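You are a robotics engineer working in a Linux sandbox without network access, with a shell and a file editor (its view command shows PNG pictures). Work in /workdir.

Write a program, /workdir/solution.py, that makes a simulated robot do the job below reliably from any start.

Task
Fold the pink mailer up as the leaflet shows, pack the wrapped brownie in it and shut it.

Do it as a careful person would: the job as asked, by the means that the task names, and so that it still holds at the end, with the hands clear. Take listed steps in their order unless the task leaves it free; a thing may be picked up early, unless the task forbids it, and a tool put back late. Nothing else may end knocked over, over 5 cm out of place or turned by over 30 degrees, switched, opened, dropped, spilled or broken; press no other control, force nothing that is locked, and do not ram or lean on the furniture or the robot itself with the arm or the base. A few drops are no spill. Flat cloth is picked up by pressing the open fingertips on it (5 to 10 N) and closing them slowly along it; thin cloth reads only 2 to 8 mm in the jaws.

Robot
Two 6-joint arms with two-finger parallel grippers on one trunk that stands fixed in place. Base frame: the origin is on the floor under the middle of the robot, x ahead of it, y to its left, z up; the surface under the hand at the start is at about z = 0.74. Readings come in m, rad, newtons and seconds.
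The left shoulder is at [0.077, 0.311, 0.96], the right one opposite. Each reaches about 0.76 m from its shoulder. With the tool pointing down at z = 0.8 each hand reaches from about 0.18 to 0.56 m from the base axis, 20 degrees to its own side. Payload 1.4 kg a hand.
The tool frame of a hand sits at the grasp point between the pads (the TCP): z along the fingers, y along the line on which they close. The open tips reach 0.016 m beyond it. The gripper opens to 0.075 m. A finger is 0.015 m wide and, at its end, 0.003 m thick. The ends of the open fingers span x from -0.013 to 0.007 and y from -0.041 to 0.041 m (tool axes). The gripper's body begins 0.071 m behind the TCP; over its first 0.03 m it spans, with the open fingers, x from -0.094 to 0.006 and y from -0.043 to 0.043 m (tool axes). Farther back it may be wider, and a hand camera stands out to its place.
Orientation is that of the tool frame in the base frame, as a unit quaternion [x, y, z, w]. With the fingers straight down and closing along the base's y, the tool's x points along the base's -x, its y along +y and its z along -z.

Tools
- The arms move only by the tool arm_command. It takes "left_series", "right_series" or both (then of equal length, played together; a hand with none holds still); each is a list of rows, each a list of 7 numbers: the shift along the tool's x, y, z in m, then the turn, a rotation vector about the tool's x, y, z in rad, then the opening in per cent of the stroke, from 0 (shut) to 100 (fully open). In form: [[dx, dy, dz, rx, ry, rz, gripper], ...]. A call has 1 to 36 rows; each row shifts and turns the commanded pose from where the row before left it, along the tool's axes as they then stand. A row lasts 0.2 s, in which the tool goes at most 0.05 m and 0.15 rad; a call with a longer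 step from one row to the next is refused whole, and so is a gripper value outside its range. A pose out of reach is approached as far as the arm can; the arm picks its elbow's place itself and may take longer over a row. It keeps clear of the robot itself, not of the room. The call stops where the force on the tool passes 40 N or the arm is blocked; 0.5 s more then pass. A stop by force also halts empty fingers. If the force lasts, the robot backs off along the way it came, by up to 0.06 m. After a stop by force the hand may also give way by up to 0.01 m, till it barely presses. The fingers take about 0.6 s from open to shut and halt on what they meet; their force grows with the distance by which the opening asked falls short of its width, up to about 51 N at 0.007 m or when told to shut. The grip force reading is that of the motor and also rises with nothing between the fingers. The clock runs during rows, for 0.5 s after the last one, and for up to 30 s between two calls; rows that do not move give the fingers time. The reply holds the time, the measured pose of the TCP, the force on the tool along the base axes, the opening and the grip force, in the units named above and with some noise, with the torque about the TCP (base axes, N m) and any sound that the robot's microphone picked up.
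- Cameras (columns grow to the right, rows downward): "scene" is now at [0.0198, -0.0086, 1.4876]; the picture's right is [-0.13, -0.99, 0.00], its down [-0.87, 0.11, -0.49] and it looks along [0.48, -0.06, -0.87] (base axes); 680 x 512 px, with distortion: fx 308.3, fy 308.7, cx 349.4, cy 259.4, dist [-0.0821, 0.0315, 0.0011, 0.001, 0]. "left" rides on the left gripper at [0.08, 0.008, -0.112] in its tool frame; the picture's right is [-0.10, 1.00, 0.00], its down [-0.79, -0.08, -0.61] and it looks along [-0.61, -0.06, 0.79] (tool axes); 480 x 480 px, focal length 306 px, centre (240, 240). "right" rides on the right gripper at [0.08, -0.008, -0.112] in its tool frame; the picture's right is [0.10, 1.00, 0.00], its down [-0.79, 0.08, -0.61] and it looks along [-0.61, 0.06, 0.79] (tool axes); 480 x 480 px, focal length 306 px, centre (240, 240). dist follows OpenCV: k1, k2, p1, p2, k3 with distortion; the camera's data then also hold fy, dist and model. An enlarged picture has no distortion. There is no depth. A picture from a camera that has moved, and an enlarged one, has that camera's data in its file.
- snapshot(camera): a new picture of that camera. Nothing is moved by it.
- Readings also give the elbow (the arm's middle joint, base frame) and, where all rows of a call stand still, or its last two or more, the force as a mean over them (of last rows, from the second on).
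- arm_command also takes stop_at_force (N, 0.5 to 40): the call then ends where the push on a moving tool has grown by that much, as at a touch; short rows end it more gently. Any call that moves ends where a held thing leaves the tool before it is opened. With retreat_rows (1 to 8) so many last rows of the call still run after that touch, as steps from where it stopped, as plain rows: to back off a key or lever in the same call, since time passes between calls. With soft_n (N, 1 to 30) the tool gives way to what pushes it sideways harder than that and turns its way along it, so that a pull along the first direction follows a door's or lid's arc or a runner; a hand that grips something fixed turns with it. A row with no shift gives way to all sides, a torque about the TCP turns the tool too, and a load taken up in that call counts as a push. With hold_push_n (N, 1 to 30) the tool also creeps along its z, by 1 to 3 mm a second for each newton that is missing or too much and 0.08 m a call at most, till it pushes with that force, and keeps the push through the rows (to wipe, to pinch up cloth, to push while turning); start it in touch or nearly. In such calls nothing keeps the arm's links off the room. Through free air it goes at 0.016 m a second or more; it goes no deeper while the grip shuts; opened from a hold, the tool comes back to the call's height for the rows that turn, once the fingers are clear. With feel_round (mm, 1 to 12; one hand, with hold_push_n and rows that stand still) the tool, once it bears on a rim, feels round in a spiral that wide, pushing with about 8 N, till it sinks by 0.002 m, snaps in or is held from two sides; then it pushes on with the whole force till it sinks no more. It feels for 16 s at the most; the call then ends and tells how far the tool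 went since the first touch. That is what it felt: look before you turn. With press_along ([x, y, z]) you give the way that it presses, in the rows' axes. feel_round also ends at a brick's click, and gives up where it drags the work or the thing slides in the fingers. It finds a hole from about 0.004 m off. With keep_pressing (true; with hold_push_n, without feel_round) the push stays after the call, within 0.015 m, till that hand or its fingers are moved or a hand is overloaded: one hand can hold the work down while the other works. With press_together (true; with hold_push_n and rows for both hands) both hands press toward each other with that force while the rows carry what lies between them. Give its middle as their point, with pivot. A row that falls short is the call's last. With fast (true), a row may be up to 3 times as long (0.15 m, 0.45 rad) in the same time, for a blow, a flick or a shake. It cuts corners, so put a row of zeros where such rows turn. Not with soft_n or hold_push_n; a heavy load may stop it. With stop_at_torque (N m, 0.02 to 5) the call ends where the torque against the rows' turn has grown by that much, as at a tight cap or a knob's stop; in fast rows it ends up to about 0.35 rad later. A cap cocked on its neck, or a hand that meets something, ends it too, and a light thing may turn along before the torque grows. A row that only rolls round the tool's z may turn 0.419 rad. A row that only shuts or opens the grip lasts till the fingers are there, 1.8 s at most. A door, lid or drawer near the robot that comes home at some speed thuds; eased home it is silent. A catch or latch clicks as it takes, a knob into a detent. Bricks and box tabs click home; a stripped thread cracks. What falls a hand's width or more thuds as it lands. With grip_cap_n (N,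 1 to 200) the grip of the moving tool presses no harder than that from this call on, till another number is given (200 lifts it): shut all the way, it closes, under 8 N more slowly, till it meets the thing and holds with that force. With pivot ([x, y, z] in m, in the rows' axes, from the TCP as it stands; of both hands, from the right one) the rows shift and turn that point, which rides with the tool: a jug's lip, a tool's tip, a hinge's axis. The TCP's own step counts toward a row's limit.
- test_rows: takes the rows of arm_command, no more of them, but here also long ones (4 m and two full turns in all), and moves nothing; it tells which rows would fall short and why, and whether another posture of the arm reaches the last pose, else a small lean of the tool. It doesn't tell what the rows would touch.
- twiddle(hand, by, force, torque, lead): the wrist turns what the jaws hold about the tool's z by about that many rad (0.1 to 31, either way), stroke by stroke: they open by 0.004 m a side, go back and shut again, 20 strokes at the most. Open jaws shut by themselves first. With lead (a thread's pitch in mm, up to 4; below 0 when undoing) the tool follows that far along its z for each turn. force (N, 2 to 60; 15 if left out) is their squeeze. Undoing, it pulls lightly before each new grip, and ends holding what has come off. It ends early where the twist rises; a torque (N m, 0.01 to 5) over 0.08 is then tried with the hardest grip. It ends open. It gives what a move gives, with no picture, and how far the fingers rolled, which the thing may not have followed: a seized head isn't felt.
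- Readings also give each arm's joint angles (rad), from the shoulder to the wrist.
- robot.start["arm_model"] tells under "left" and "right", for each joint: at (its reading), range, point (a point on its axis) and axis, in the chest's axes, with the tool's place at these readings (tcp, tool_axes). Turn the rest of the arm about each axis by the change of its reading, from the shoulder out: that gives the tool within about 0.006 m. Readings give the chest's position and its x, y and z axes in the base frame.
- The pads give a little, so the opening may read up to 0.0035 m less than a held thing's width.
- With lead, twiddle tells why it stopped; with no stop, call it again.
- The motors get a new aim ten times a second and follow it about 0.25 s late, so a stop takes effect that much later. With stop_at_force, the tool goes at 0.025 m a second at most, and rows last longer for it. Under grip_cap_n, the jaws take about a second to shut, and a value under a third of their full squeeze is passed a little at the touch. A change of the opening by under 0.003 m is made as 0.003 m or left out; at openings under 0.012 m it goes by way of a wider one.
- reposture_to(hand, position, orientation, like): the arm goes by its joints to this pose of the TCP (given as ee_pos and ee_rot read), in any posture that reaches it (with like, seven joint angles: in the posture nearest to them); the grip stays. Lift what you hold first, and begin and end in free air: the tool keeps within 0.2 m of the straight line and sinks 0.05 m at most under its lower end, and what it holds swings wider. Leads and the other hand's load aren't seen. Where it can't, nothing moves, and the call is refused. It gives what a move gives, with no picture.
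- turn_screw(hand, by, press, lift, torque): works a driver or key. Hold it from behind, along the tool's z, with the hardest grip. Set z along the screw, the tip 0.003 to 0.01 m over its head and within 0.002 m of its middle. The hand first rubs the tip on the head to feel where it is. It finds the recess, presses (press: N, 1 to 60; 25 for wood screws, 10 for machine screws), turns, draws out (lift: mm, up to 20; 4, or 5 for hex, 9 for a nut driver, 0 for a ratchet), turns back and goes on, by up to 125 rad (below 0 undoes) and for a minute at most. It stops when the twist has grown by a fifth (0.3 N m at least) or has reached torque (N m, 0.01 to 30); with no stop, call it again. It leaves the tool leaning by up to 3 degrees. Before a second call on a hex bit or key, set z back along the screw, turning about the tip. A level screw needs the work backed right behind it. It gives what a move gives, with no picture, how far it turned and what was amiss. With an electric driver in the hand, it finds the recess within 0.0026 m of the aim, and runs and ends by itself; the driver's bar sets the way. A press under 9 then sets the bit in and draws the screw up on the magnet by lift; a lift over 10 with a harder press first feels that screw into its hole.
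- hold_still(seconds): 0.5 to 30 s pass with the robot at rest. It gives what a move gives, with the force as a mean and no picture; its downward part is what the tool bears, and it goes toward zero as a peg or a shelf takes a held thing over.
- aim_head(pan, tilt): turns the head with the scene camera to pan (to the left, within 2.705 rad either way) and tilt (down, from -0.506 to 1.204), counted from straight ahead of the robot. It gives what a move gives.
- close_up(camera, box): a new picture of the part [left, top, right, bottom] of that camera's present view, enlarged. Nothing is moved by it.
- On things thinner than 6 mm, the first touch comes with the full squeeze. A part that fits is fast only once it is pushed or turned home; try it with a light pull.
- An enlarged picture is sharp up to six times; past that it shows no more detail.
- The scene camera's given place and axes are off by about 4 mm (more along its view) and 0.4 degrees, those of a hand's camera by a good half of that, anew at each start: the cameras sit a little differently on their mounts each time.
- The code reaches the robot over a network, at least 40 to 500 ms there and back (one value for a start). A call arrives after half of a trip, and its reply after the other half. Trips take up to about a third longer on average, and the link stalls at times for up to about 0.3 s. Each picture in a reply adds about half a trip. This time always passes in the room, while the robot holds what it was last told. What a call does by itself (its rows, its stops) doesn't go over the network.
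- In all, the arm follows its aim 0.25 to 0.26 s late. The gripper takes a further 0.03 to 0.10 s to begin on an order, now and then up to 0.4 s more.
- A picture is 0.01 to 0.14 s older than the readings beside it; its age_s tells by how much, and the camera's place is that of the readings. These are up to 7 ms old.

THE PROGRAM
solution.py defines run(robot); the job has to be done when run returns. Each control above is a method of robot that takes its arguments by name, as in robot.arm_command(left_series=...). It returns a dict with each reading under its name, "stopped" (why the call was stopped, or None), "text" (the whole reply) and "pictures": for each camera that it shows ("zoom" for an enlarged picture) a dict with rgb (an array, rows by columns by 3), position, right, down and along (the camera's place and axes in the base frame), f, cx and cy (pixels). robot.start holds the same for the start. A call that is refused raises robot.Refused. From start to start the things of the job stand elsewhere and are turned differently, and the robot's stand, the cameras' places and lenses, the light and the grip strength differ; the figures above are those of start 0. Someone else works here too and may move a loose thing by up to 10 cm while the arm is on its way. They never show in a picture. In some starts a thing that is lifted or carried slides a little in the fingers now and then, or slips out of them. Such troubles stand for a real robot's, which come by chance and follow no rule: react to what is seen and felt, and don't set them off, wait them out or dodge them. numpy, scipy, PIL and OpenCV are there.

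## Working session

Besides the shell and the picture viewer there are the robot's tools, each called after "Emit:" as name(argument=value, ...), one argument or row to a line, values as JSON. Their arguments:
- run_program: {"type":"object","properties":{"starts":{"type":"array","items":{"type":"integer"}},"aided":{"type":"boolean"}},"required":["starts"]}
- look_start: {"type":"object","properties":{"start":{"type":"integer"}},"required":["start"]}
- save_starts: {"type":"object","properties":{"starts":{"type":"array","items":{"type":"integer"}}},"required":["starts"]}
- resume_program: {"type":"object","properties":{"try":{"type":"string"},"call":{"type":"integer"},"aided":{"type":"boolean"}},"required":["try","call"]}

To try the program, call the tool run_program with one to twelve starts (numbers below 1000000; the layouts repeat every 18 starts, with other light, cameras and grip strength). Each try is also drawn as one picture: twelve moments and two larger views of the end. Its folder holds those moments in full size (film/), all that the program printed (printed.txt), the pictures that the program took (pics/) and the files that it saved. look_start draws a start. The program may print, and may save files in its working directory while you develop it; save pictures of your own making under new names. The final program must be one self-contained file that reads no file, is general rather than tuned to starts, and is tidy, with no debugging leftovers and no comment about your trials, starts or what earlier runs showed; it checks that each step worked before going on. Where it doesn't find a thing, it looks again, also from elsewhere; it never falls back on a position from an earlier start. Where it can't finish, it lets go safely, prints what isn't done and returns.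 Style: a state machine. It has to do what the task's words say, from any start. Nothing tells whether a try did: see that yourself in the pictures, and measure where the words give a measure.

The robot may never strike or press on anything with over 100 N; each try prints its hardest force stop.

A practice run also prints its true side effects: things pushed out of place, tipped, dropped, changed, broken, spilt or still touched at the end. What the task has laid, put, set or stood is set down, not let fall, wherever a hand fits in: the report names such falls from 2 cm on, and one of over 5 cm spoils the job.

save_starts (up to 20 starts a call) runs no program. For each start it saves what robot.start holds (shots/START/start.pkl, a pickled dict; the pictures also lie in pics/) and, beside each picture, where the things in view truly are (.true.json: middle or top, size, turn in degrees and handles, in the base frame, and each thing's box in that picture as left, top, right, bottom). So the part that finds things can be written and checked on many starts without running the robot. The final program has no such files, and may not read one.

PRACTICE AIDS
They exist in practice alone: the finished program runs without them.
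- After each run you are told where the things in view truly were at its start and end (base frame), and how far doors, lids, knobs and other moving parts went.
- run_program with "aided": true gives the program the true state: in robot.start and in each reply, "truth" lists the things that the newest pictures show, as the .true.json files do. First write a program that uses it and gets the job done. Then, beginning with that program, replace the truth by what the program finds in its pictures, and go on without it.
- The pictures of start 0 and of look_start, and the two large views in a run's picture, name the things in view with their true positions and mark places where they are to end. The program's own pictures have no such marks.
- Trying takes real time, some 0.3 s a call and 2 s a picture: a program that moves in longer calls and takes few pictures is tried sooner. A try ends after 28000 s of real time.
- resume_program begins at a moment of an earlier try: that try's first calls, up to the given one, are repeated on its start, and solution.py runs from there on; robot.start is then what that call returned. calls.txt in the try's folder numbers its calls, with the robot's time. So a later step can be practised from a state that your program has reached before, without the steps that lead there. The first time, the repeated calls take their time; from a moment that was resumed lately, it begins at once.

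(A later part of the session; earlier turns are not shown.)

```bash
cd /workdir && ls -la && wc -l src/* solution.py && cat dev/mk.sh
```

```text
total 208
drwxr-xr-x  12 agent agent   4096 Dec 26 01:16 .
drwxr-xr-x  22 root  root    4096 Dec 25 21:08 ..
drwxr-xr-x   2 agent agent   4096 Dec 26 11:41 __pycache__
drwxr-xr-x   3 agent agent   4096 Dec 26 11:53 dev
drwxr-xr-x   5 agent agent   4096 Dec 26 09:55 old
drwxr-xr-x   2 agent agent   4096 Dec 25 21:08 pics
drwxr-xr-x 134 agent agent   4096 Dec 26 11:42 runs
drwxr-xr-x  20 agent agent   4096 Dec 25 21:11 shots
-rw-r--r--   1 agent agent 104270 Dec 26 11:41 solution.py
drwxr-xr-x   2 agent agent   4096 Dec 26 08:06 src
drwxr-xr-x   3 agent agent   4096 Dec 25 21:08 start0
drwxr-xr-x   2 agent agent  49152 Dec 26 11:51 state
drwxr-xr-x   2 agent agent   4096 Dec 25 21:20 view
    91 src/a_base.py
   304 src/b_arm.py
   114 src/c_see.py
   380 src/d_mailer.py
   474 src/e_job.py
   477 src/f_states.py
  1951 solution.py
  3791 total
#!/bin/bash
# mk.sh 'python settings'  -> dev build ; mk.sh final -> plain build
cd /workdir
if [ "$1" = final ]; then cat src/[a-f]_*.py > solution.py; else (cat src/[a-f]_*.py dev/hook.py; echo "$1") > solution.py; fi
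python3 -m py_compile solution.py
```

```bash
cd /workdir && dev/mk.sh final && wc -l solution.py && cp -r src old/src_ctx12 && cp solution.py old/final_v1.py && grep -n "truth\|open(\|pickle\|imwrite\|aided" solution.py; cat src/a_base.py src/b_arm.py
```

```text
1840 solution.py
"""Fold the pink mailer up, pack the wrapped brownie in it and shut it.

The scene camera fits a hinged model of the mailer to its pictures, which tells where the mailer lies and how far
each crease is folded. Each arm is calibrated by its own camera's views of the flat blank. Then one hand holds the
card while the other folds it, in the leaflet's order. The state machine is the class Job, at the end of the file.
"""

import itertools
import re

import cv2
import numpy as np
from scipy.optimize import least_squares
from scipy.spatial.transform import Rotation

MM = 0.001
DEG = np.pi / 180
X, Y, Z = np.eye(3)


class Trouble(Exception):
    """A step cannot be finished."""


def require(condition, trouble):
    if not condition:
        raise Trouble(trouble)


# ---------------------------------------------------------------- geometry

def unit(v):
    v = np.asarray(v, float)
    return v / np.linalg.norm(v)


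def rot(v):
    return cv2.Rodrigues(np.asarray(v, float))[0]


def rotvec(R):
    return Rotation.from_matrix(R).as_rotvec()


def pose(p=(0, 0, 0), R=None):
    """The 4 x 4 matrix of a place and a rotation."""
    T = np.eye(4)
    T[:3, 3] = p
    if R is not None:
        T[:3, :3] = R
    return T


def pose6(x):
    return pose(x[:3], rot(x[3:]))


def inv(T):
    return pose(-T[:3, :3].T @ T[:3, 3], T[:3, :3].T)


def apply(T, p):
    return np.asarray(p, float) @ T[:3, :3].T + T[:3, 3]


def shifted(T, d):
    return pose(T[:3, 3] + d, T[:3, :3])


def turn_about(point, v):
    R = rot(v)
    return pose(point - R @ point, R)


def gap6(A, B):
    """Shift and turn that lead from pose A to pose B."""
    return np.r_[B[:3, 3] - A[:3, 3], rotvec(B[:3, :3] @ A[:3, :3].T)]


def blend(A, B, t):
    d = gap6(A, B) * t
    return pose(A[:3, 3] + d[:3], rot(d[3:]) @ A[:3, :3])


def facing(z, x):
    """Rotation with the fingers along z and the camera's side towards x."""
    z = unit(z)
    x = unit(np.asarray(x, float) - z * np.dot(x, z))
    return np.c_[x, np.cross(z, x), z]


# -------------------------------------------------------------------- arms

JOINTS = [0, 1, 3, 4, 5, 6]
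STIFFNESS = np.array([80, 80, 80, 10, 10, 10.0])      # N m / rad
DRAG = [[0.009, 0.006, 0.017, 0.017, 0.020, 0.016],   # rad that friction holds a joint back, moving up
        [0.004, 0.013, 0.019, 0.022, 0.019, 0.013]]   # and down
MOST_LEAD = 0.13                                      # an aim farther beyond the tool makes the robot stop as blocked
OPEN = 75                                             # mm between the fingers
FULL = 200                                            # the grip cap that is none
TIP = np.array([0.0, 0.0, 0.016])                     # middle of the fingers' ends, from the TCP
TIP_CORNERS = np.array([(0.0045, y, 0.0157) for y in (-0.0397, 0.0397)])   # what its camera sees of an open hand's ends
# The hand's corners that stand out farthest, from the fingertips: its camera, its jaws' rail and its wrist.
HAND = np.array([(0.102, y, z) for y in (-0.02, 0.02) for z in (-0.122, -0.158)]
                + [(x, y, -0.095) for x in (0.006, -0.094) for y in (-0.046, 0.046)] + [(-0.01, 0, -0.2)])
TRUNK_FRONT, TRUNK_TOP = 0.15, 0.90                   # the plate that the shoulders stand on
# Expected size of each calibration term: base, joint zeros, camera mount, gear play, sag.
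CALIBRATION_SPREAD = np.r_[[0.01] * 3, [0.02] * 3, [0.06] * 6, [0.004] * 3, [0.01] * 3, [0.002] * 6, [0.1] * 6]


class Chain:
    """The arm's kinematics as the motors know them."""

    def __init__(self, model, chest):
        self.at = np.array(model["at"])[JOINTS]
        self.low, self.high = np.array(model["range"])[JOINTS].T
        self.point = np.array(model["point"])[JOINTS] + chest
        self.axis = np.array([unit(model["axis"][j]) for j in JOINTS])
        axes = Rotation.from_matrix(np.array(model["tool_axes"]).T).as_matrix()
        self.tool = pose(np.array(model["tcp"]) + chest, axes)

    def forward(self, q):
        """Tool pose, joint axes and joint points."""
        R, t = np.eye(3), np.zeros(3)
        axes, points = np.empty((6, 3)), np.empty((6, 3))
        for j in range(6):
            axes[j], points[j] = R @ self.axis[j], R @ self.point[j] + t
            R = R @ rot(self.axis[j] * (q[j] - self.at[j]))
            t = points[j] - R @ self.point[j]
        return pose(t, R) @ self.tool, axes, points

    def jacobian(self, q, at=(0, 0, 0)):
        T, axes, points = self.forward(q)
        return np.vstack([np.cross(axes, apply(T, at) - points).T, axes.T])

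    def weight_torque(self, q):
        """What the arm's own weight asks of each joint."""
        T, axes, points = self.forward(q)
        moment = np.cross(apply(T, [-0.04, 0, -0.12]) - points, -8 * Z)
        moment[:3] += np.cross((points[2] + points[3]) / 2 - points[:3], -15 * Z)
        moment[:2] += np.cross((points[2] - points[1]) / 2, -15 * Z)
        return (axes * moment).sum(1)


class Arm:
    """One arm: where its fingertips truly are, and what to command to get them somewhere."""

    def __init__(self, name, start):
        self.name = name
        self.side = 1 if name == "right" else -1
        self.chain = Chain(start["arm_model"][name], start["chest position"])
        self.aim = self.read_pose(start)
        self.mount = inv(self.aim) @ Picture(start["pictures"][name]).pose
        self.grip = OPEN
        self.way = np.zeros(6)                        # the way each joint last moved
        self.push = np.zeros(3)
        self.load = 0                                 # N that the fingers carry
        self.adrift = False                           # the robot's aim may not be the one that is kept here
        self.known = 0                                # pictures that its calibration rests on
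        self.drag = np.array(DRAG)
        self.terms = np.zeros(len(CALIBRATION_SPREAD))
        self.tip_from_camera = inv(self.mount) @ pose(TIP)
        self.update(start)
        self.goal = self.tip

    def read_pose(self, reply):
        return pose(reply[self.name + "_ee_pos"], Rotation.from_quat(reply[self.name + "_ee_rot"]).as_matrix())

    def refine(self, q, T, trust):
        """Joint angles near q that agree with the tool pose T."""
        weight = np.array([1, 1, 1, 0.15, 0.15, 0.15]) * trust
        A = self.chain.jacobian(q) * weight[:, None]
        self.q = q + np.linalg.solve(A.T @ A + np.eye(6), A.T @ (gap6(self.chain.forward(q)[0], T) * weight))

    def learn(self):
        """After a move through free air, correct the friction of the joints that moved."""
        short = (self.planned - self.q) * self.way
        for j in np.nonzero((self.travel > 0.015) & (np.abs(short) < 0.02))[0]:
            self.drag[int(self.way[j] < 0), j] += 0.2 * (short[j] - 0.001)

    def update(self, reply):
        self.refine(np.array(reply[self.name + "_joint angles"])[JOINTS], self.read_pose(reply), 3)
        self.gap = reply[self.name + "_finger_gap"] / MM

    def camera_at(self, q, way, terms=None):
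        """The true pose of the hand's camera at these joint readings."""
        t = self.terms if terms is None else terms
        sag = t[24:30] * self.chain.weight_torque(q) / STIFFNESS
        T = self.chain.forward(q + t[6:12] + (t[18:24] - 0.0025) * way + sag)[0]
        base = shifted(turn_about(self.chain.point[0], t[3:6]), t[:3])
        return base @ T @ pose6(t[12:18]) @ self.mount

    def tip_at(self, q, way):
        return self.camera_at(q, way) @ self.tip_from_camera

    @property
    def camera(self):
        return self.camera_at(self.q, self.way)

    @property
    def tip(self):
        return self.tip_at(self.q, self.way)

    def solve(self, T, q=None):
        """Joint readings that put the fingertips at T, or None if T is out of reach."""
        q = self.chain.at if q is None else q
        weight = np.array([1, 1, 1, 0.2, 0.2, 0.2])
        for _ in range(50):
            miss = gap6(self.tip_at(q, 0), T) * weight
            if np.abs(miss).max() < 5e-5:
                return q
            A = self.chain.jacobian(q, TIP) * weight[:, None]
            step = np.linalg.solve(A.T @ A + 1e-5 * np.eye(6), A.T @ miss)
            q = np.clip(q + step * min(1, 0.4 / np.abs(step).max()), self.chain.low + 0.06, self.chain.high - 0.06)
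        return None

    def nearest(self, T, q):
        """Joint readings that put the fingertips at T's place with the hand turned a little off, or None."""
        low, high = self.chain.low + 0.06, self.chain.high - 0.06
        weight = np.array([1, 1, 1, 0.02, 0.02, 0.02])
        fit = least_squares(lambda x: gap6(self.tip_at(x, 0), T) * weight, np.clip(q, low, high), bounds=(low, high))
        return fit.x if np.linalg.norm(fit.fun[:3]) < 0.003 and np.linalg.norm(fit.fun[3:]) < 0.02 * 25 * DEG else None

    def reaches(self, T):
        """Whether the fingertips get to T with the hand clear of the trunk."""
        corners = apply(T, HAND)
        clear = (corners[:, 0] > TRUNK_FRONT + 0.015) | (corners[:, 2] > TRUNK_TOP + 0.02)
        return clear.all() and self.solve(T) is not None

    def stiffness(self, direction):
        """Newtons that it takes to push the fingertips a metre that way."""
        return 1 / ((self.chain.jacobian(self.q, TIP)[:3].T @ direction) ** 2 / STIFFNESS).sum()

    def friction(self, q, way):
        """How far the command has to lead each joint to keep it moving that way."""
        lead = np.where(way > 0, self.drag[0], self.drag[1])
        lead[1] += 0.0023 * abs(self.chain.weight_torque(q)[1])
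        return lead * way

    def plan(self, steps):
        """Motor aims and grips, row by row, for a list of Steps."""
        rows, way, opening = [], self.way, self.grip
        reached = turned = q = self.planned if self.push.any() else self.q
        T, push = self.goal, self.push
        for step in steps:
            end = T if step.pose is None else step.pose
            grip = opening if step.grip is None else step.grip
            d = gap6(T, end)
            n = max(step.rows, int(np.ceil(max(np.linalg.norm(d[:3]), 0.17 * np.linalg.norm(d[3:])) / (step.pace * MM))))
            for k in range(1, n + 1):
                exact = self.solve(blend(T, end, k / n), q)
                q = self.nearest(blend(T, end, k / n), q) if exact is None else exact
                require(q is not None, f"the {self.name} hand cannot reach {np.round(end[:3, 3], 3)}")
                need = q - (self.terms[18:24] - 0.0025) * way - reached
                moving = np.abs(need) > 0.002
                new_way = np.where(moving, np.sign(need), way)
                if k == 1 and (new_way != way).any():
                    rows.append((self.motor_aim(reached, new_way, push), opening))
                turned, way = np.where(new_way != way, reached, turned), new_way
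                reached = np.where(moving, q - (self.terms[18:24] - 0.0025) * way, reached)
                force = push + (step.push - push) * k / n
                rows.append((self.motor_aim(reached, way, force), opening + (grip - opening) * k / n))
            T, push, opening = end, step.push, grip
        self.goal, self.push, self.way, self.grip = T, push, way, opening
        self.planned, self.travel = reached, np.abs(reached - turned)
        return rows

    def motor_aim(self, q, way, force):
        """The pose to command so that the soft joints stand at q while the fingertips push with this force."""
        lean = self.chain.jacobian(q, TIP)[:3].T @ (force + self.load * Z) / STIFFNESS
        lean *= min(1, MOST_LEAD / (np.linalg.norm(self.chain.jacobian(q)[:3] @ lean) + 1e-9))
        return self.chain.forward(np.clip(q + self.friction(q, way) + lean, self.chain.low, self.chain.high))[0]

    def row(self, aim, grip):
        """The row of arm_command that takes the motors' aim there."""
        step, self.aim = inv(self.aim) @ aim, aim
        return np.r_[step[:3, 3], rotvec(step[:3, :3]), np.clip(100 * grip / OPEN, 0, 100)].tolist()

    def calibrate(self, views):
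        """Fit the arm's errors to (joints, ways, true camera pose) triples; returns the usual miss that is left."""
        weight = np.r_[[1 / 0.0006] * 3, [1 / 0.003] * 3]

        def misses(x):
            gaps = [gap6(self.camera_at(q, way, x * CALIBRATION_SPREAD), T) * weight for q, way, T in views]
            return np.r_[np.concatenate(gaps), x]

        fit = least_squares(misses, self.terms / CALIBRATION_SPREAD, loss="soft_l1", f_scale=2, max_nfev=15)
        self.terms = fit.x * CALIBRATION_SPREAD
        self.goal = self.tip
        return np.median(np.linalg.norm((fit.fun[:6 * len(views)].reshape(-1, 6) / weight)[:, :3], axis=1))

    def find_tips(self, picture, ends):
        """Place the fingertips by the pixels at which the hand's camera has seen the end of each."""
        if all(ends):
            seen = np.array([np.median(pixels, 0) for pixels in ends])
            fit = least_squares(lambda x: (picture.pixels(apply(inv(self.mount), TIP_CORNERS + x)) - seen).ravel(), np.zeros(3))
            self.tip_from_camera = inv(self.mount) @ pose(TIP + fit.x)
            self.goal = self.tip


class Step:
    """A straight piece of a hand's path: end pose, mm a row, opening in mm, and force to bear on the work."""

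    def __init__(self, pose=None, pace=20, grip=None, push=(0, 0, 0), rows=1):
        self.pose, self.pace, self.grip, self.push, self.rows = pose, pace, grip, np.array(push, float), rows


class Hands:
    """Both arms behind the robot's arm_command."""

    def __init__(self, robot):
        self.robot = robot
        self.left, self.right = Arm("left", robot.start), Arm("right", robot.start)
        self.both = (self.left, self.right)
        self.reply = robot.start
        self.clicks = 0

    def take(self, reply):
        """Note a reply's readings and sounds."""
        self.reply = reply
        self.clicks += sum(line.count("click") for line in reply["text"].splitlines() if line.startswith("heard"))
        for arm in self.both:
            arm.update(reply)

    def move(self, paths):
        """Play {arm: [Step, ...]} together."""
        plans = {arm: arm.plan(steps) for arm, steps in paths.items()}
        count = max(map(len, plans.values()))
        todo = [{arm: rows[min(k, len(rows) - 1)] for arm, rows in plans.items()} for k in range(count)]
        while todo:
            series, played = {arm.name + "_series": [] for arm in todo[0]}, []
            for k, ends in enumerate(todo):
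                gaps = [gap6(arm.aim, T) for arm, (T, _) in ends.items()]
                parts = 1 + int(max(max(np.linalg.norm(d[:3]) / 0.049, np.linalg.norm(d[3:]) / 0.148) for d in gaps))
                if len(played) + parts > 36:
                    break
                for left_over in range(parts, 0, -1):
                    for arm, (T, grip) in ends.items():
                        series[arm.name + "_series"].append(arm.row(blend(arm.aim, T, 1 / left_over), grip))
                    played.append((k, {arm: arm.aim for arm in ends}))
            self.take(self.robot.arm_command(**series))
            stop, short = self.reply["stopped"], re.search(r"out of reach.*?row (\d+).*?short by ([\d.]+)", self.reply["text"])
            if stop:
                holding = {arm: (arm.aim, arm.grip) for arm in self.both if arm not in plans and arm.push.any()}
                self.lose_aims()
                require("left the tool" in stop, "the arms were " + stop)
                k, _ = played[int(re.search(r"row (\d+)", stop)[1]) - 1]
                todo = [{**ends, **holding} for ends in todo[min(k + 1, len(todo) - 1):]]
                continue
            k, aims = played[int(short[1]) - 1 if short else -1]
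            for arm, aim in aims.items():
                arm.aim, arm.adrift = aim, arm.adrift or bool(short)
            require(not short or float(short[2]) < 0.025, "a pose was out of reach")
            todo = todo[k + 1:]

    def grip(self, arm, opening, force=FULL):
        """Work the fingers alone, to this opening or till they press with this force."""
        if force == FULL and opening == arm.grip == 0:      # just lifting the cap leaves a light hold as it is
            self.grip(arm, 0, 45)
        arm.grip, arm.load = opening, 0
        rows = [[0, 0, 0, 0, 0, 0, 100 * opening / OPEN]] * (3 if force > 50 else 6)
        self.take(self.robot.arm_command(**{arm.name + "_series": rows}, grip_cap_n=force))
        arm.adrift = arm.adrift or "out of reach" in self.reply["text"]
        if self.reply["stopped"]:
            self.lose_aims()

    def lose_aims(self):
        """A stop sets both arms' aims to about where they stand."""
        for arm in self.both:
            arm.aim, arm.adrift = arm.read_pose(self.reply), True

    def anchor(self, arm):
        """In free air, tell the arm its aim outright, which a stop may have shifted."""
        self.take(self.robot.reposture_to(hand=arm.name, position=arm.aim[:3, 3].tolist(), like=self.reply[arm.name + "_joint angles"],
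                                          orientation=Rotation.from_matrix(arm.aim[:3, :3]).as_quat().tolist()))
        arm.adrift = False

    def glide(self, paths):
        """Move through free air, come to rest, and learn from where the arms end."""
        for arm in paths:
            if arm.adrift:
                self.anchor(arm)
        self.move({arm: steps + [Step(push=steps[-1].push, rows=2)] for arm, steps in paths.items()})
        for arm in paths:
            arm.learn()

    def place(self, paths, within=0.001):
        """Glide, then correct until the fingertips are where they should be."""
        self.glide(paths)
        for _ in range(3):
            off = [arm for arm in paths if np.linalg.norm(arm.tip[:3, 3] - arm.goal[:3, 3]) > within]
            if off:
                self.move({arm: [Step(rows=2)] for arm in off})
```

Emit:
run_program(
  starts=[103,104,106,108],
  aided=false,
)

```text
start 103: the program ran to its end; ended at 997 s after 415 calls; force stops 0; side effects: none; picture: runs/104_start103/film.png
truly, at the start (base frame, m): pink mailer middle [0.307, 0.13, 0.741], turned -82.0 degrees; wrapped brownie middle [0.398, -0.175, 0.754], turned 126.0 degrees; pink mailer inside top [0.311, 0.13, 0.743], turned -82.0 degrees; pink mailer right inner wall middle [0.333, -0.05, 0.741], turned to 0.0 degrees (shut 90.0, open 0.0); pink mailer right wall top middle [0.328, -0.019, 0.741], turned to 0.0 degrees (shut 90.0, open 0.0); pink mailer right front ear middle [0.239, 0.009, 0.741], turned to -0.0 degrees (shut 90.0, open 0.0); pink mailer right outer wall middle [0.324, 0.013, 0.741], turned to -0.0 degrees (shut 90.0, open 0.0); pink mailer left outer wall middle [0.29, 0.246, 0.741], turned to -0.0 degrees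 (shut 90.0, open 0.0); pink mailer left back ear middle [0.374, 0.251, 0.741], turned to 0.0 degrees (shut 90.0, open 0.0); pink mailer right back ear middle [0.406, 0.033, 0.741], turned to 0.0 degrees (shut 90.0, open 0.0); pink mailer left wall top middle [0.285, 0.278, 0.741], turned to 0.0 degrees (shut 90.0, open 0.0); pink mailer front wall middle [0.222, 0.118, 0.741], turned to 0.0 degrees (shut 90.0, open 0.0); pink mailer back wall middle [0.392, 0.142, 0.741], turned to -0.0 degrees (shut 90.0, open 0.0); pink mailer left inner wall middle [0.281, 0.31, 0.741], turned to 0.0 degrees (shut 90.0, open 0.0); pink mailer left front ear middle [0.208, 0.226, 0.741], turned to -0.0 degrees (shut 90.0, open 0.0); pink mailer left lid wing middle [0.461, 0.251, 0.741], turned to 0.0 degrees (shut 90.0, open 0.0)
truly, at the end (base frame, m): pink mailer middle [0.27, 0.007, 0.742], turned -89.0 degrees; wrapped brownie middle [0.503, -0.211, 0.754], turned 89.0 degrees; pink mailer inside top [0.274, 0.007, 0.743], turned -89.0 degrees; pink mailer left inner wall middle [0.265, 0.188, 0.742], turned to -0.0 degrees (shut 90.0, open 0.0); pink mailer right inner wall middle [0.274, -0.175, 0.742], turned to -0.0 degrees (shut 90.0, open 0.0); pink mailer left wall top middle [0.266, 0.156, 0.742], turned to 0.8 degrees (shut 90.0, open 0.0); pink mailer right wall top middle [0.273, -0.143, 0.742], turned to 0.8 degrees (shut 90.0, open 0.0); pink mailer left outer wall middle [0.267, 0.124, 0.742], turned to 0.0 degrees (shut 90.0, open 0.0); pink mailer right outer wall middle [0.272, -0.111, 0.742], turned to 0.1 degrees (shut 90.0, open 0.0); pink mailer left back ear middle [0.349, 0.118, 0.753], turned to 0.1 degrees (shut 90.0, open 0.0); pink mailer right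 back ear middle [0.354, -0.101, 0.753], turned to 0.2 degrees (shut 90.0, open 0.0); pink mailer left lid wing middle [0.424, 0.107, 0.797], turned to 20.4 degrees (shut 90.0, open 0.0); pink mailer left front ear middle [0.183, 0.114, 0.742], turned to 0.0 degrees (shut 90.0, open 0.0); pink mailer right front ear middle [0.188, -0.105, 0.742], turned to 0.0 degrees (shut 90.0, open 0.0); pink mailer right lid wing middle [0.431, -0.088, 0.79], turned to 0.4 degrees (shut 90.0, open 0.0); pink mailer back wall middle [0.352, 0.008, 0.754], turned to 24.9 degrees (shut 90.0, open 0.0)
truly, parts that move: pink mailer right inner wall turns from 90 (shut) to 0 (open) degrees: 0 at the start, 0 to 0 on the way, -0 at the end; pink mailer right wall top turns from 90 (shut) to 0 (open) degrees: 0 at the start, 0 to 0.8 on the way, 0.8 at the end; pink mailer right front ear turns from 90 (shut) to 0 (open) degrees: -0 at the start, -0 to -0 on the way, 0 at the end; pink mailer right outer wall turns from 90 (shut) to 0 (open) degrees: -0 at the start, -0.1 to 0.1 on the way, 0.1 at the end; pink mailer left outer wall turns from 90 (shut) to 0 (open) degrees: -0 at the start, -0.1 to 0.1 on the way, 0 at the end; pink mailer left back ear turns from 90 (shut) to 0 (open) degrees: 0 at the start, 0 to 0.1 on the way, 0.1 at the end; pink mailer right back ear turns from 90 (shut) to 0 (open) degrees: 0 at the start, 0 to 0.2 on the way, 0.2 at the end; pink mailer left wall top turns from 90 (shut) to 0 (open) degrees: 0 at the start, 0 to 0.9 on the way, 0.8 at the end
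raise_back: it found no way there; nothing moved
raise_back: it found no way there; nothing moved
raise_back: it found no way there; nothing moved
raise_back: it found no way there; nothing moved
raise_back: it found no way there; nothing moved
raise_back: it found no way there; nothing moved
raise_back: it found no way there; nothing moved
raise_back: it found no way there; nothing moved
raise_back: it found no way there; nothing moved
raise_back: it found no way there; nothing moved
Not done: fold the mailer up, pack the brownie, shut the mailer.

start 104: the program ran to its end; ended at 1097 s after 381 calls; force stops 0; side effects: none; picture: runs/104_start104/film.png
truly, at the start (base frame, m): pink mailer middle [0.389, 0.278, 0.741], turned -121.0 degrees; wrapped brownie middle [0.266, -0.038, 0.754], turned 8.0 degrees; pink mailer inside top [0.392, 0.276, 0.743], turned -121.0 degrees; pink mailer right inner wall middle [0.296, 0.122, 0.741], turned to 0.0 degrees (shut 90.0, open 0.0); pink mailer right wall top middle [0.312, 0.149, 0.741], turned to 0.0 degrees (shut 90.0, open 0.0); pink mailer front wall middle [0.315, 0.322, 0.741], turned to 0.0 degrees (shut 90.0, open 0.0); pink mailer right outer wall middle [0.329, 0.177, 0.741], turned to -0.0 degrees (shut 90.0, open 0.0); pink mailer left front ear middle [0.372, 0.416, 0.741], turned to -0.0 degrees (shut 90.0, open 0.0); pink mailer right back ear middle [0.405, 0.141, 0.741], turned to 0.0 degrees (shut 90.0, open 0.0); pink mailer right front ear middle [0.26, 0.227, 0.741], turned to -0.0 degrees (shut 90.0, open 0.0); pink mailer left outer wall middle [0.449, 0.379, 0.741], turned to -0.0 degrees (shut 90.0, open 0.0); pink mailer right lid wing middle [0.485, 0.107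, 0.741], turned to 0.0 degrees (shut 90.0, open 0.0); pink mailer left wall top middle [0.465, 0.407, 0.741], turned to 0.0 degrees (shut 90.0, open 0.0); pink mailer left inner wall middle [0.481, 0.434, 0.741], turned to 0.0 degrees (shut 90.0, open 0.0); pink mailer back wall middle [0.462, 0.234, 0.741], turned to -0.0 degrees (shut 90.0, open 0.0); pink mailer left back ear middle [0.517, 0.33, 0.741], turned to 0.0 degrees (shut 90.0, open 0.0)
truly, at the end (base frame, m): pink mailer middle [0.397, -0.005, 0.741], turned -86.0 degrees; wrapped brownie middle [0.409, -0.007, 0.757], turned 91.0 degrees; pink mailer inside top [0.401, -0.005, 0.743], turned -86.0 degrees; pink mailer right wall top middle [0.403, -0.09, 0.8], turned to 86.1 degrees (shut 90.0, open 0.0); pink mailer right front ear middle [0.371, -0.092, 0.77], turned to 89.5 degrees (shut 90.0, open 0.0); pink mailer left wall top middle [0.39, 0.08, 0.8], turned to 86.2 degrees (shut 90.0, open 0.0); pink mailer right outer wall middle [0.403, -0.093, 0.771], turned to 89.5 degrees (shut 90.0, open 0.0); pink mailer left front ear middle [0.358, 0.078, 0.77], turned to 89.5 degrees (shut 90.0, open 0.0); pink mailer right inner wall middle [0.402, -0.086, 0.771], turned to 93.2 degrees (shut 90.0, open 0.0); pink mailer left outer wall middle [0.39, 0.083, 0.771], turned to 89.5 degrees (shut 90.0, open 0.0); pink mailer right lid wing middle [0.402, -0.077, 0.776], turned to 103.2 degrees (shut 90.0, open 0.0); pink mailer left inner wall middle [0.391, 0.076, 0.771], turned to 93.1 degrees (shut 90.0, open 0.0); pink mailer left lid wing middle [0.392, 0.067, 0.776], turned to 103.3 degrees (shut 90.0, open 0.0); pink mailer right back ear middle [0.434, -0.088, 0.769], turned to 89.5 degrees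 (shut 90.0, open 0.0); pink mailer left back ear middle [0.421, 0.082, 0.769], turned to 89.5 degrees (shut 90.0, open 0.0); pink mailer front wall middle [0.34, -0.009, 0.77], turned to 89.2 degrees (shut 90.0, open 0.0)
truly, parts that move: pink mailer right inner wall turns from 90 (shut) to 0 (open) degrees: 0 at the start, 0 to 108.5 on the way, 93.2 at the end; pink mailer right wall top turns from 90 (shut) to 0 (open) degrees: 0 at the start, 0 to 98.9 on the way, 86.1 at the end; pink mailer front wall turns from 90 (shut) to 0 (open) degrees: 0 at the start, 0 to 89.7 on the way, 89.2 at the end; pink mailer right outer wall turns from 90 (shut) to 0 (open) degrees: -0 at the start, -0.1 to 90.5 on the way, 89.5 at the end; pink mailer left front ear turns from 90 (shut) to 0 (open) degrees: -0 at the start, -0.1 to 172 on the way, 89.5 at the end; pink mailer right back ear turns from 90 (shut) to 0 (open) degrees: 0 at the start, -48.3 to 165.5 on the way, 89.5 at the end; pink mailer right front ear turns from 90 (shut) to 0 (open) degrees: -0 at the start, -0 to 172 on the way, 89.5 at the end; pink mailer left outer wall turns from 90 (shut) to 0 (open) degrees: -0 at the start, -0.1 to 90.5 on the way, 89.5 at the end
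The brownie is packed and the mailer is shut.

start 106: the program ran to its end; ended at 1015 s after 389 calls; force stops 0; side effects: none; picture: runs/104_start106/film.png
truly, at the start (base frame, m): pink mailer middle [0.38, 0.103, 0.741], turned -54.0 degrees; wrapped brownie middle [0.266, -0.247, 0.754], turned -98.0 degrees; pink mailer inside top [0.383, 0.105, 0.743], turned -54.0 degrees; pink mailer right front ear middle [0.376, -0.036, 0.741], turned to -0.0 degrees (shut 90.0, open 0.0); pink mailer left outer wall middle [0.311, 0.198, 0.741], turned to -0.0 degrees (shut 90.0, open 0.0); pink mailer left front ear middle [0.247, 0.143, 0.741], turned to -0.0 degrees (shut 90.0, open 0.0); pink mailer left wall top middle [0.292, 0.224, 0.741], turned to 0.0 degrees (shut 90.0, open 0.0); pink mailer front wall middle [0.311, 0.053, 0.741], turned to 0.0 degrees (shut 90.0, open 0.0); pink mailer left inner wall middle [0.274, 0.25, 0.741], turned to 0.0 degrees (shut 90.0, open 0.0); pink mailer right wall top middle [0.467, -0.019, 0.741], turned to 0.0 degrees (shut 90.0, open 0.0); pink mailer right inner wall middle [0.486, -0.045, 0.741], turned to 0.0 degrees (shut 90.0, open 0.0); pink mailer right outer wall middle [0.448, 0.007, 0.741], turned to -0.0 degrees (shut 90.0, open 0.0); pink mailer left back ear middle [0.384, 0.241, 0.741], turned to 0.0 degrees (shut 90.0, open 0.0); pink mailer back wall middle [0.449, 0.153, 0.741], turned to -0.0 degrees (shut 90.0, open 0.0); pink mailer left lid wing middle [0.461, 0.282, 0.741], turned to 0.0 degrees (shut 90.0, open 0.0); pink mailer lid middle [0.517, 0.202, 0.741], turned to -0.0 degrees (shut 90.0, open 0.0)
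truly, at the end (base frame, m): pink mailer middle [0.397, -0.011, 0.741], turned -86.0 degrees; pink mailer inside top [0.401, -0.011, 0.743], turned -86.0 degrees; pink mailer right wall top middle [0.403, -0.096, 0.8], turned to 88.2 degrees (shut 90.0, open 0.0); pink mailer right front ear middle [0.371, -0.098, 0.769], turned to 89.5 degrees (shut 90.0, open 0.0); pink mailer left wall top middle [0.392, 0.074, 0.8], turned to 85.8 degrees (shut 90.0, open 0.0); pink mailer right outer wall middle [0.403, -0.1, 0.771], turned to 89.5 degrees (shut 90.0, open 0.0); pink mailer right inner wall middle [0.402, -0.092, 0.771], turned to 91.1 degrees (shut 90.0, open 0.0); pink mailer left front ear middle [0.36, 0.072, 0.769], turned to 89.5 degrees (shut 90.0, open 0.0); pink mailer right lid wing middle [0.403, -0.083, 0.776], turned to 103.2 degrees (shut 90.0, open 0.0); pink mailer left outer wall middle [0.392, 0.077, 0.771], turned to 89.5 degrees (shut 90.0, open 0.0); pink mailer left inner wall middle [0.392, 0.07, 0.772], turned to 93.4 degrees (shut 90.0, open 0.0); pink mailer right back ear middle [0.434, -0.094, 0.769], turned to 89.5 degrees (shut 90.0, open 0.0); pink mailer left lid wing middle [0.393, 0.061, 0.776], turned to 103.3 degrees (shut 90.0, open 0.0); pink mailer left back ear middle [0.423, 0.076, 0.769], turned to 89.5 degrees (shut 90.0, open 0.0); pink mailer front wall middle [0.341, -0.015, 0.77], turned to 89.3 degrees (shut 90.0, open 0.0); pink mailer tuck flap middle [0.344, -0.015, 0.769], turned to 88.0 degrees (shut 90.0, open 0.0)
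truly, parts that move: pink mailer right front ear turns from 90 (shut) to 0 (open) degrees: -0 at the start, -0 to 172 on the way, 89.5 at the end; pink mailer left outer wall turns from 90 (shut) to 0 (open) degrees: -0 at the start, -0.1 to 90.5 on the way, 89.5 at the end; pink mailer left front ear turns from 90 (shut) to 0 (open) degrees: -0 at the start, -0 to 172 on the way, 89.5 at the end; pink mailer left wall top turns from 90 (shut) to 0 (open) degrees: 0 at the start, 0 to 99.3 on the way, 85.8 at the end; pink mailer front wall turns from 90 (shut) to 0 (open) degrees: 0 at the start, 0 to 89.7 on the way, 89.3 at the end; pink mailer left inner wall turns from 90 (shut) to 0 (open) degrees: 0 at the start, -0.1 to 108.3 on the way, 93.4 at the end; pink mailer right wall top turns from 90 (shut) to 0 (open) degrees: 0 at the start, 0 to 99.1 on the way, 88.2 at the end; pink mailer right inner wall turns from 90 (shut) to 0 (open) degrees: 0 at the start, 0 to 100.9 on the way, 91.1 at the end
clear_brownie: the right hand's camera did not agree with the scene
The brownie is packed and the mailer is shut.

start 108: the program ran to its end; ended at 968 s after 386 calls; force stops 0; side effects: none; picture: runs/104_start108/film.png
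truly, at the start (base frame, m): pink mailer middle [0.442, 0.072, 0.741], turned -61.0 degrees; wrapped brownie middle [0.462, -0.224, 0.754], turned -48.0 degrees; pink mailer inside top [0.445, 0.074, 0.743], turned -61.0 degrees; pink mailer left wall top middle [0.37, 0.203, 0.741], turned to 0.0 degrees (shut 90.0, open 0.0); pink mailer left inner wall middle [0.354, 0.231, 0.741], turned to 0.0 degrees (shut 90.0, open 0.0); pink mailer left outer wall middle [0.385, 0.175, 0.741], turned to -0.0 degrees (shut 90.0, open 0.0); pink mailer left front ear middle [0.315, 0.128, 0.741], turned to -0.0 degrees (shut 90.0, open 0.0); pink mailer left back ear middle [0.463, 0.209, 0.741], turned to 0.0 degrees (shut 90.0, open 0.0); pink mailer front wall middle [0.367, 0.031, 0.741], turned to 0.0 degrees (shut 90.0, open 0.0); pink mailer back wall middle [0.517, 0.113, 0.741], turned to -0.0 degrees (shut 90.0, open 0.0); pink mailer left lid wing middle [0.544, 0.24, 0.741], turned to 0.0 degrees (shut 90.0, open 0.0); pink mailer lid middle [0.59, 0.154, 0.741], turned to -0.0 degrees (shut 90.0, open 0.0); pink mailer right front ear middle [0.421, -0.065, 0.741], turned to -0.0 degrees (shut 90.0, open 0.0); pink mailer right outer wall middle [0.498, -0.031, 0.741], turned to -0.0 degrees (shut 90.0, open 0.0); pink mailer right back ear middle [0.568, 0.016, 0.741], turned to 0.0 degrees (shut 90.0, open 0.0); pink mailer right wall top middle [0.514, -0.059, 0.741], turned to 0.0 degrees (shut 90.0, open 0.0)
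truly, at the end (base frame, m): pink mailer middle [0.39, -0.012, 0.741], turned -87.0 degrees; wrapped brownie middle [0.402, -0.01, 0.757], turned -90.0 degrees; pink mailer inside top [0.394, -0.012, 0.743], turned -87.0 degrees; pink mailer right wall top middle [0.395, -0.097, 0.8], turned to 86.3 degrees (shut 90.0, open 0.0); pink mailer right front ear middle [0.363, -0.099, 0.769], turned to 89.5 degrees (shut 90.0, open 0.0); pink mailer left wall top middle [0.385, 0.073, 0.8], turned to 89.5 degrees (shut 90.0, open 0.0); pink mailer right outer wall middle [0.395, -0.101, 0.771], turned to 89.5 degrees (shut 90.0, open 0.0); pink mailer left front ear middle [0.353, 0.071, 0.769], turned to 89.5 degrees (shut 90.0, open 0.0); pink mailer right inner wall middle [0.395, -0.094, 0.771], turned to 93.0 degrees (shut 90.0, open 0.0); pink mailer right lid wing middle [0.395, -0.084, 0.776], turned to 103.2 degrees (shut 90.0, open 0.0); pink mailer left outer wall middle [0.384, 0.076, 0.771], turned to 89.5 degrees (shut 90.0, open 0.0); pink mailer left inner wall middle [0.385, 0.069, 0.771], turned to 89.8 degrees (shut 90.0, open 0.0); pink mailer right back ear middle [0.426, -0.095, 0.769], turned to 89.5 degrees (shut 90.0, open 0.0); pink mailer left lid wing middle [0.386, 0.06, 0.776], turned to 103.3 degrees (shut 90.0, open 0.0); pink mailer left back ear middle [0.416, 0.074, 0.769], turned to 89.5 degrees (shut 90.0, open 0.0); pink mailer front wall middle [0.333, -0.016, 0.77], turned to 89.3 degrees (shut 90.0, open 0.0)
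truly, parts that move: pink mailer left wall top turns from 90 (shut) to 0 (open) degrees: 0 at the start, 0 to 99.3 on the way, 89.5 at the end; pink mailer left inner wall turns from 90 (shut) to 0 (open) degrees: 0 at the start, -0.1 to 108.4 on the way, 89.8 at the end; pink mailer left outer wall turns from 90 (shut) to 0 (open) degrees: -0 at the start, -0.2 to 90.4 on the way, 89.5 at the end; pink mailer left front ear turns from 90 (shut) to 0 (open) degrees: -0 at the start, -0.5 to 172 on the way, 89.5 at the end; pink mailer left back ear turns from 90 (shut) to 0 (open) degrees: 0 at the start, -45.8 to 166.1 on the way, 89.5 at the end; pink mailer front wall turns from 90 (shut) to 0 (open) degrees: 0 at the start, 0 to 90.5 on the way, 89.3 at the end; pink mailer back wall turns from 90 (shut) to 0 (open) degrees: -0 at the start, -0.1 to 153.6 on the way, 90.9 at the end; pink mailer left lid wing turns from 90 (shut) to 0 (open) degrees: 0 at the start, -10.1 to 172 on the way, 103.3 at the end
The brownie is packed and the mailer is shut.
```

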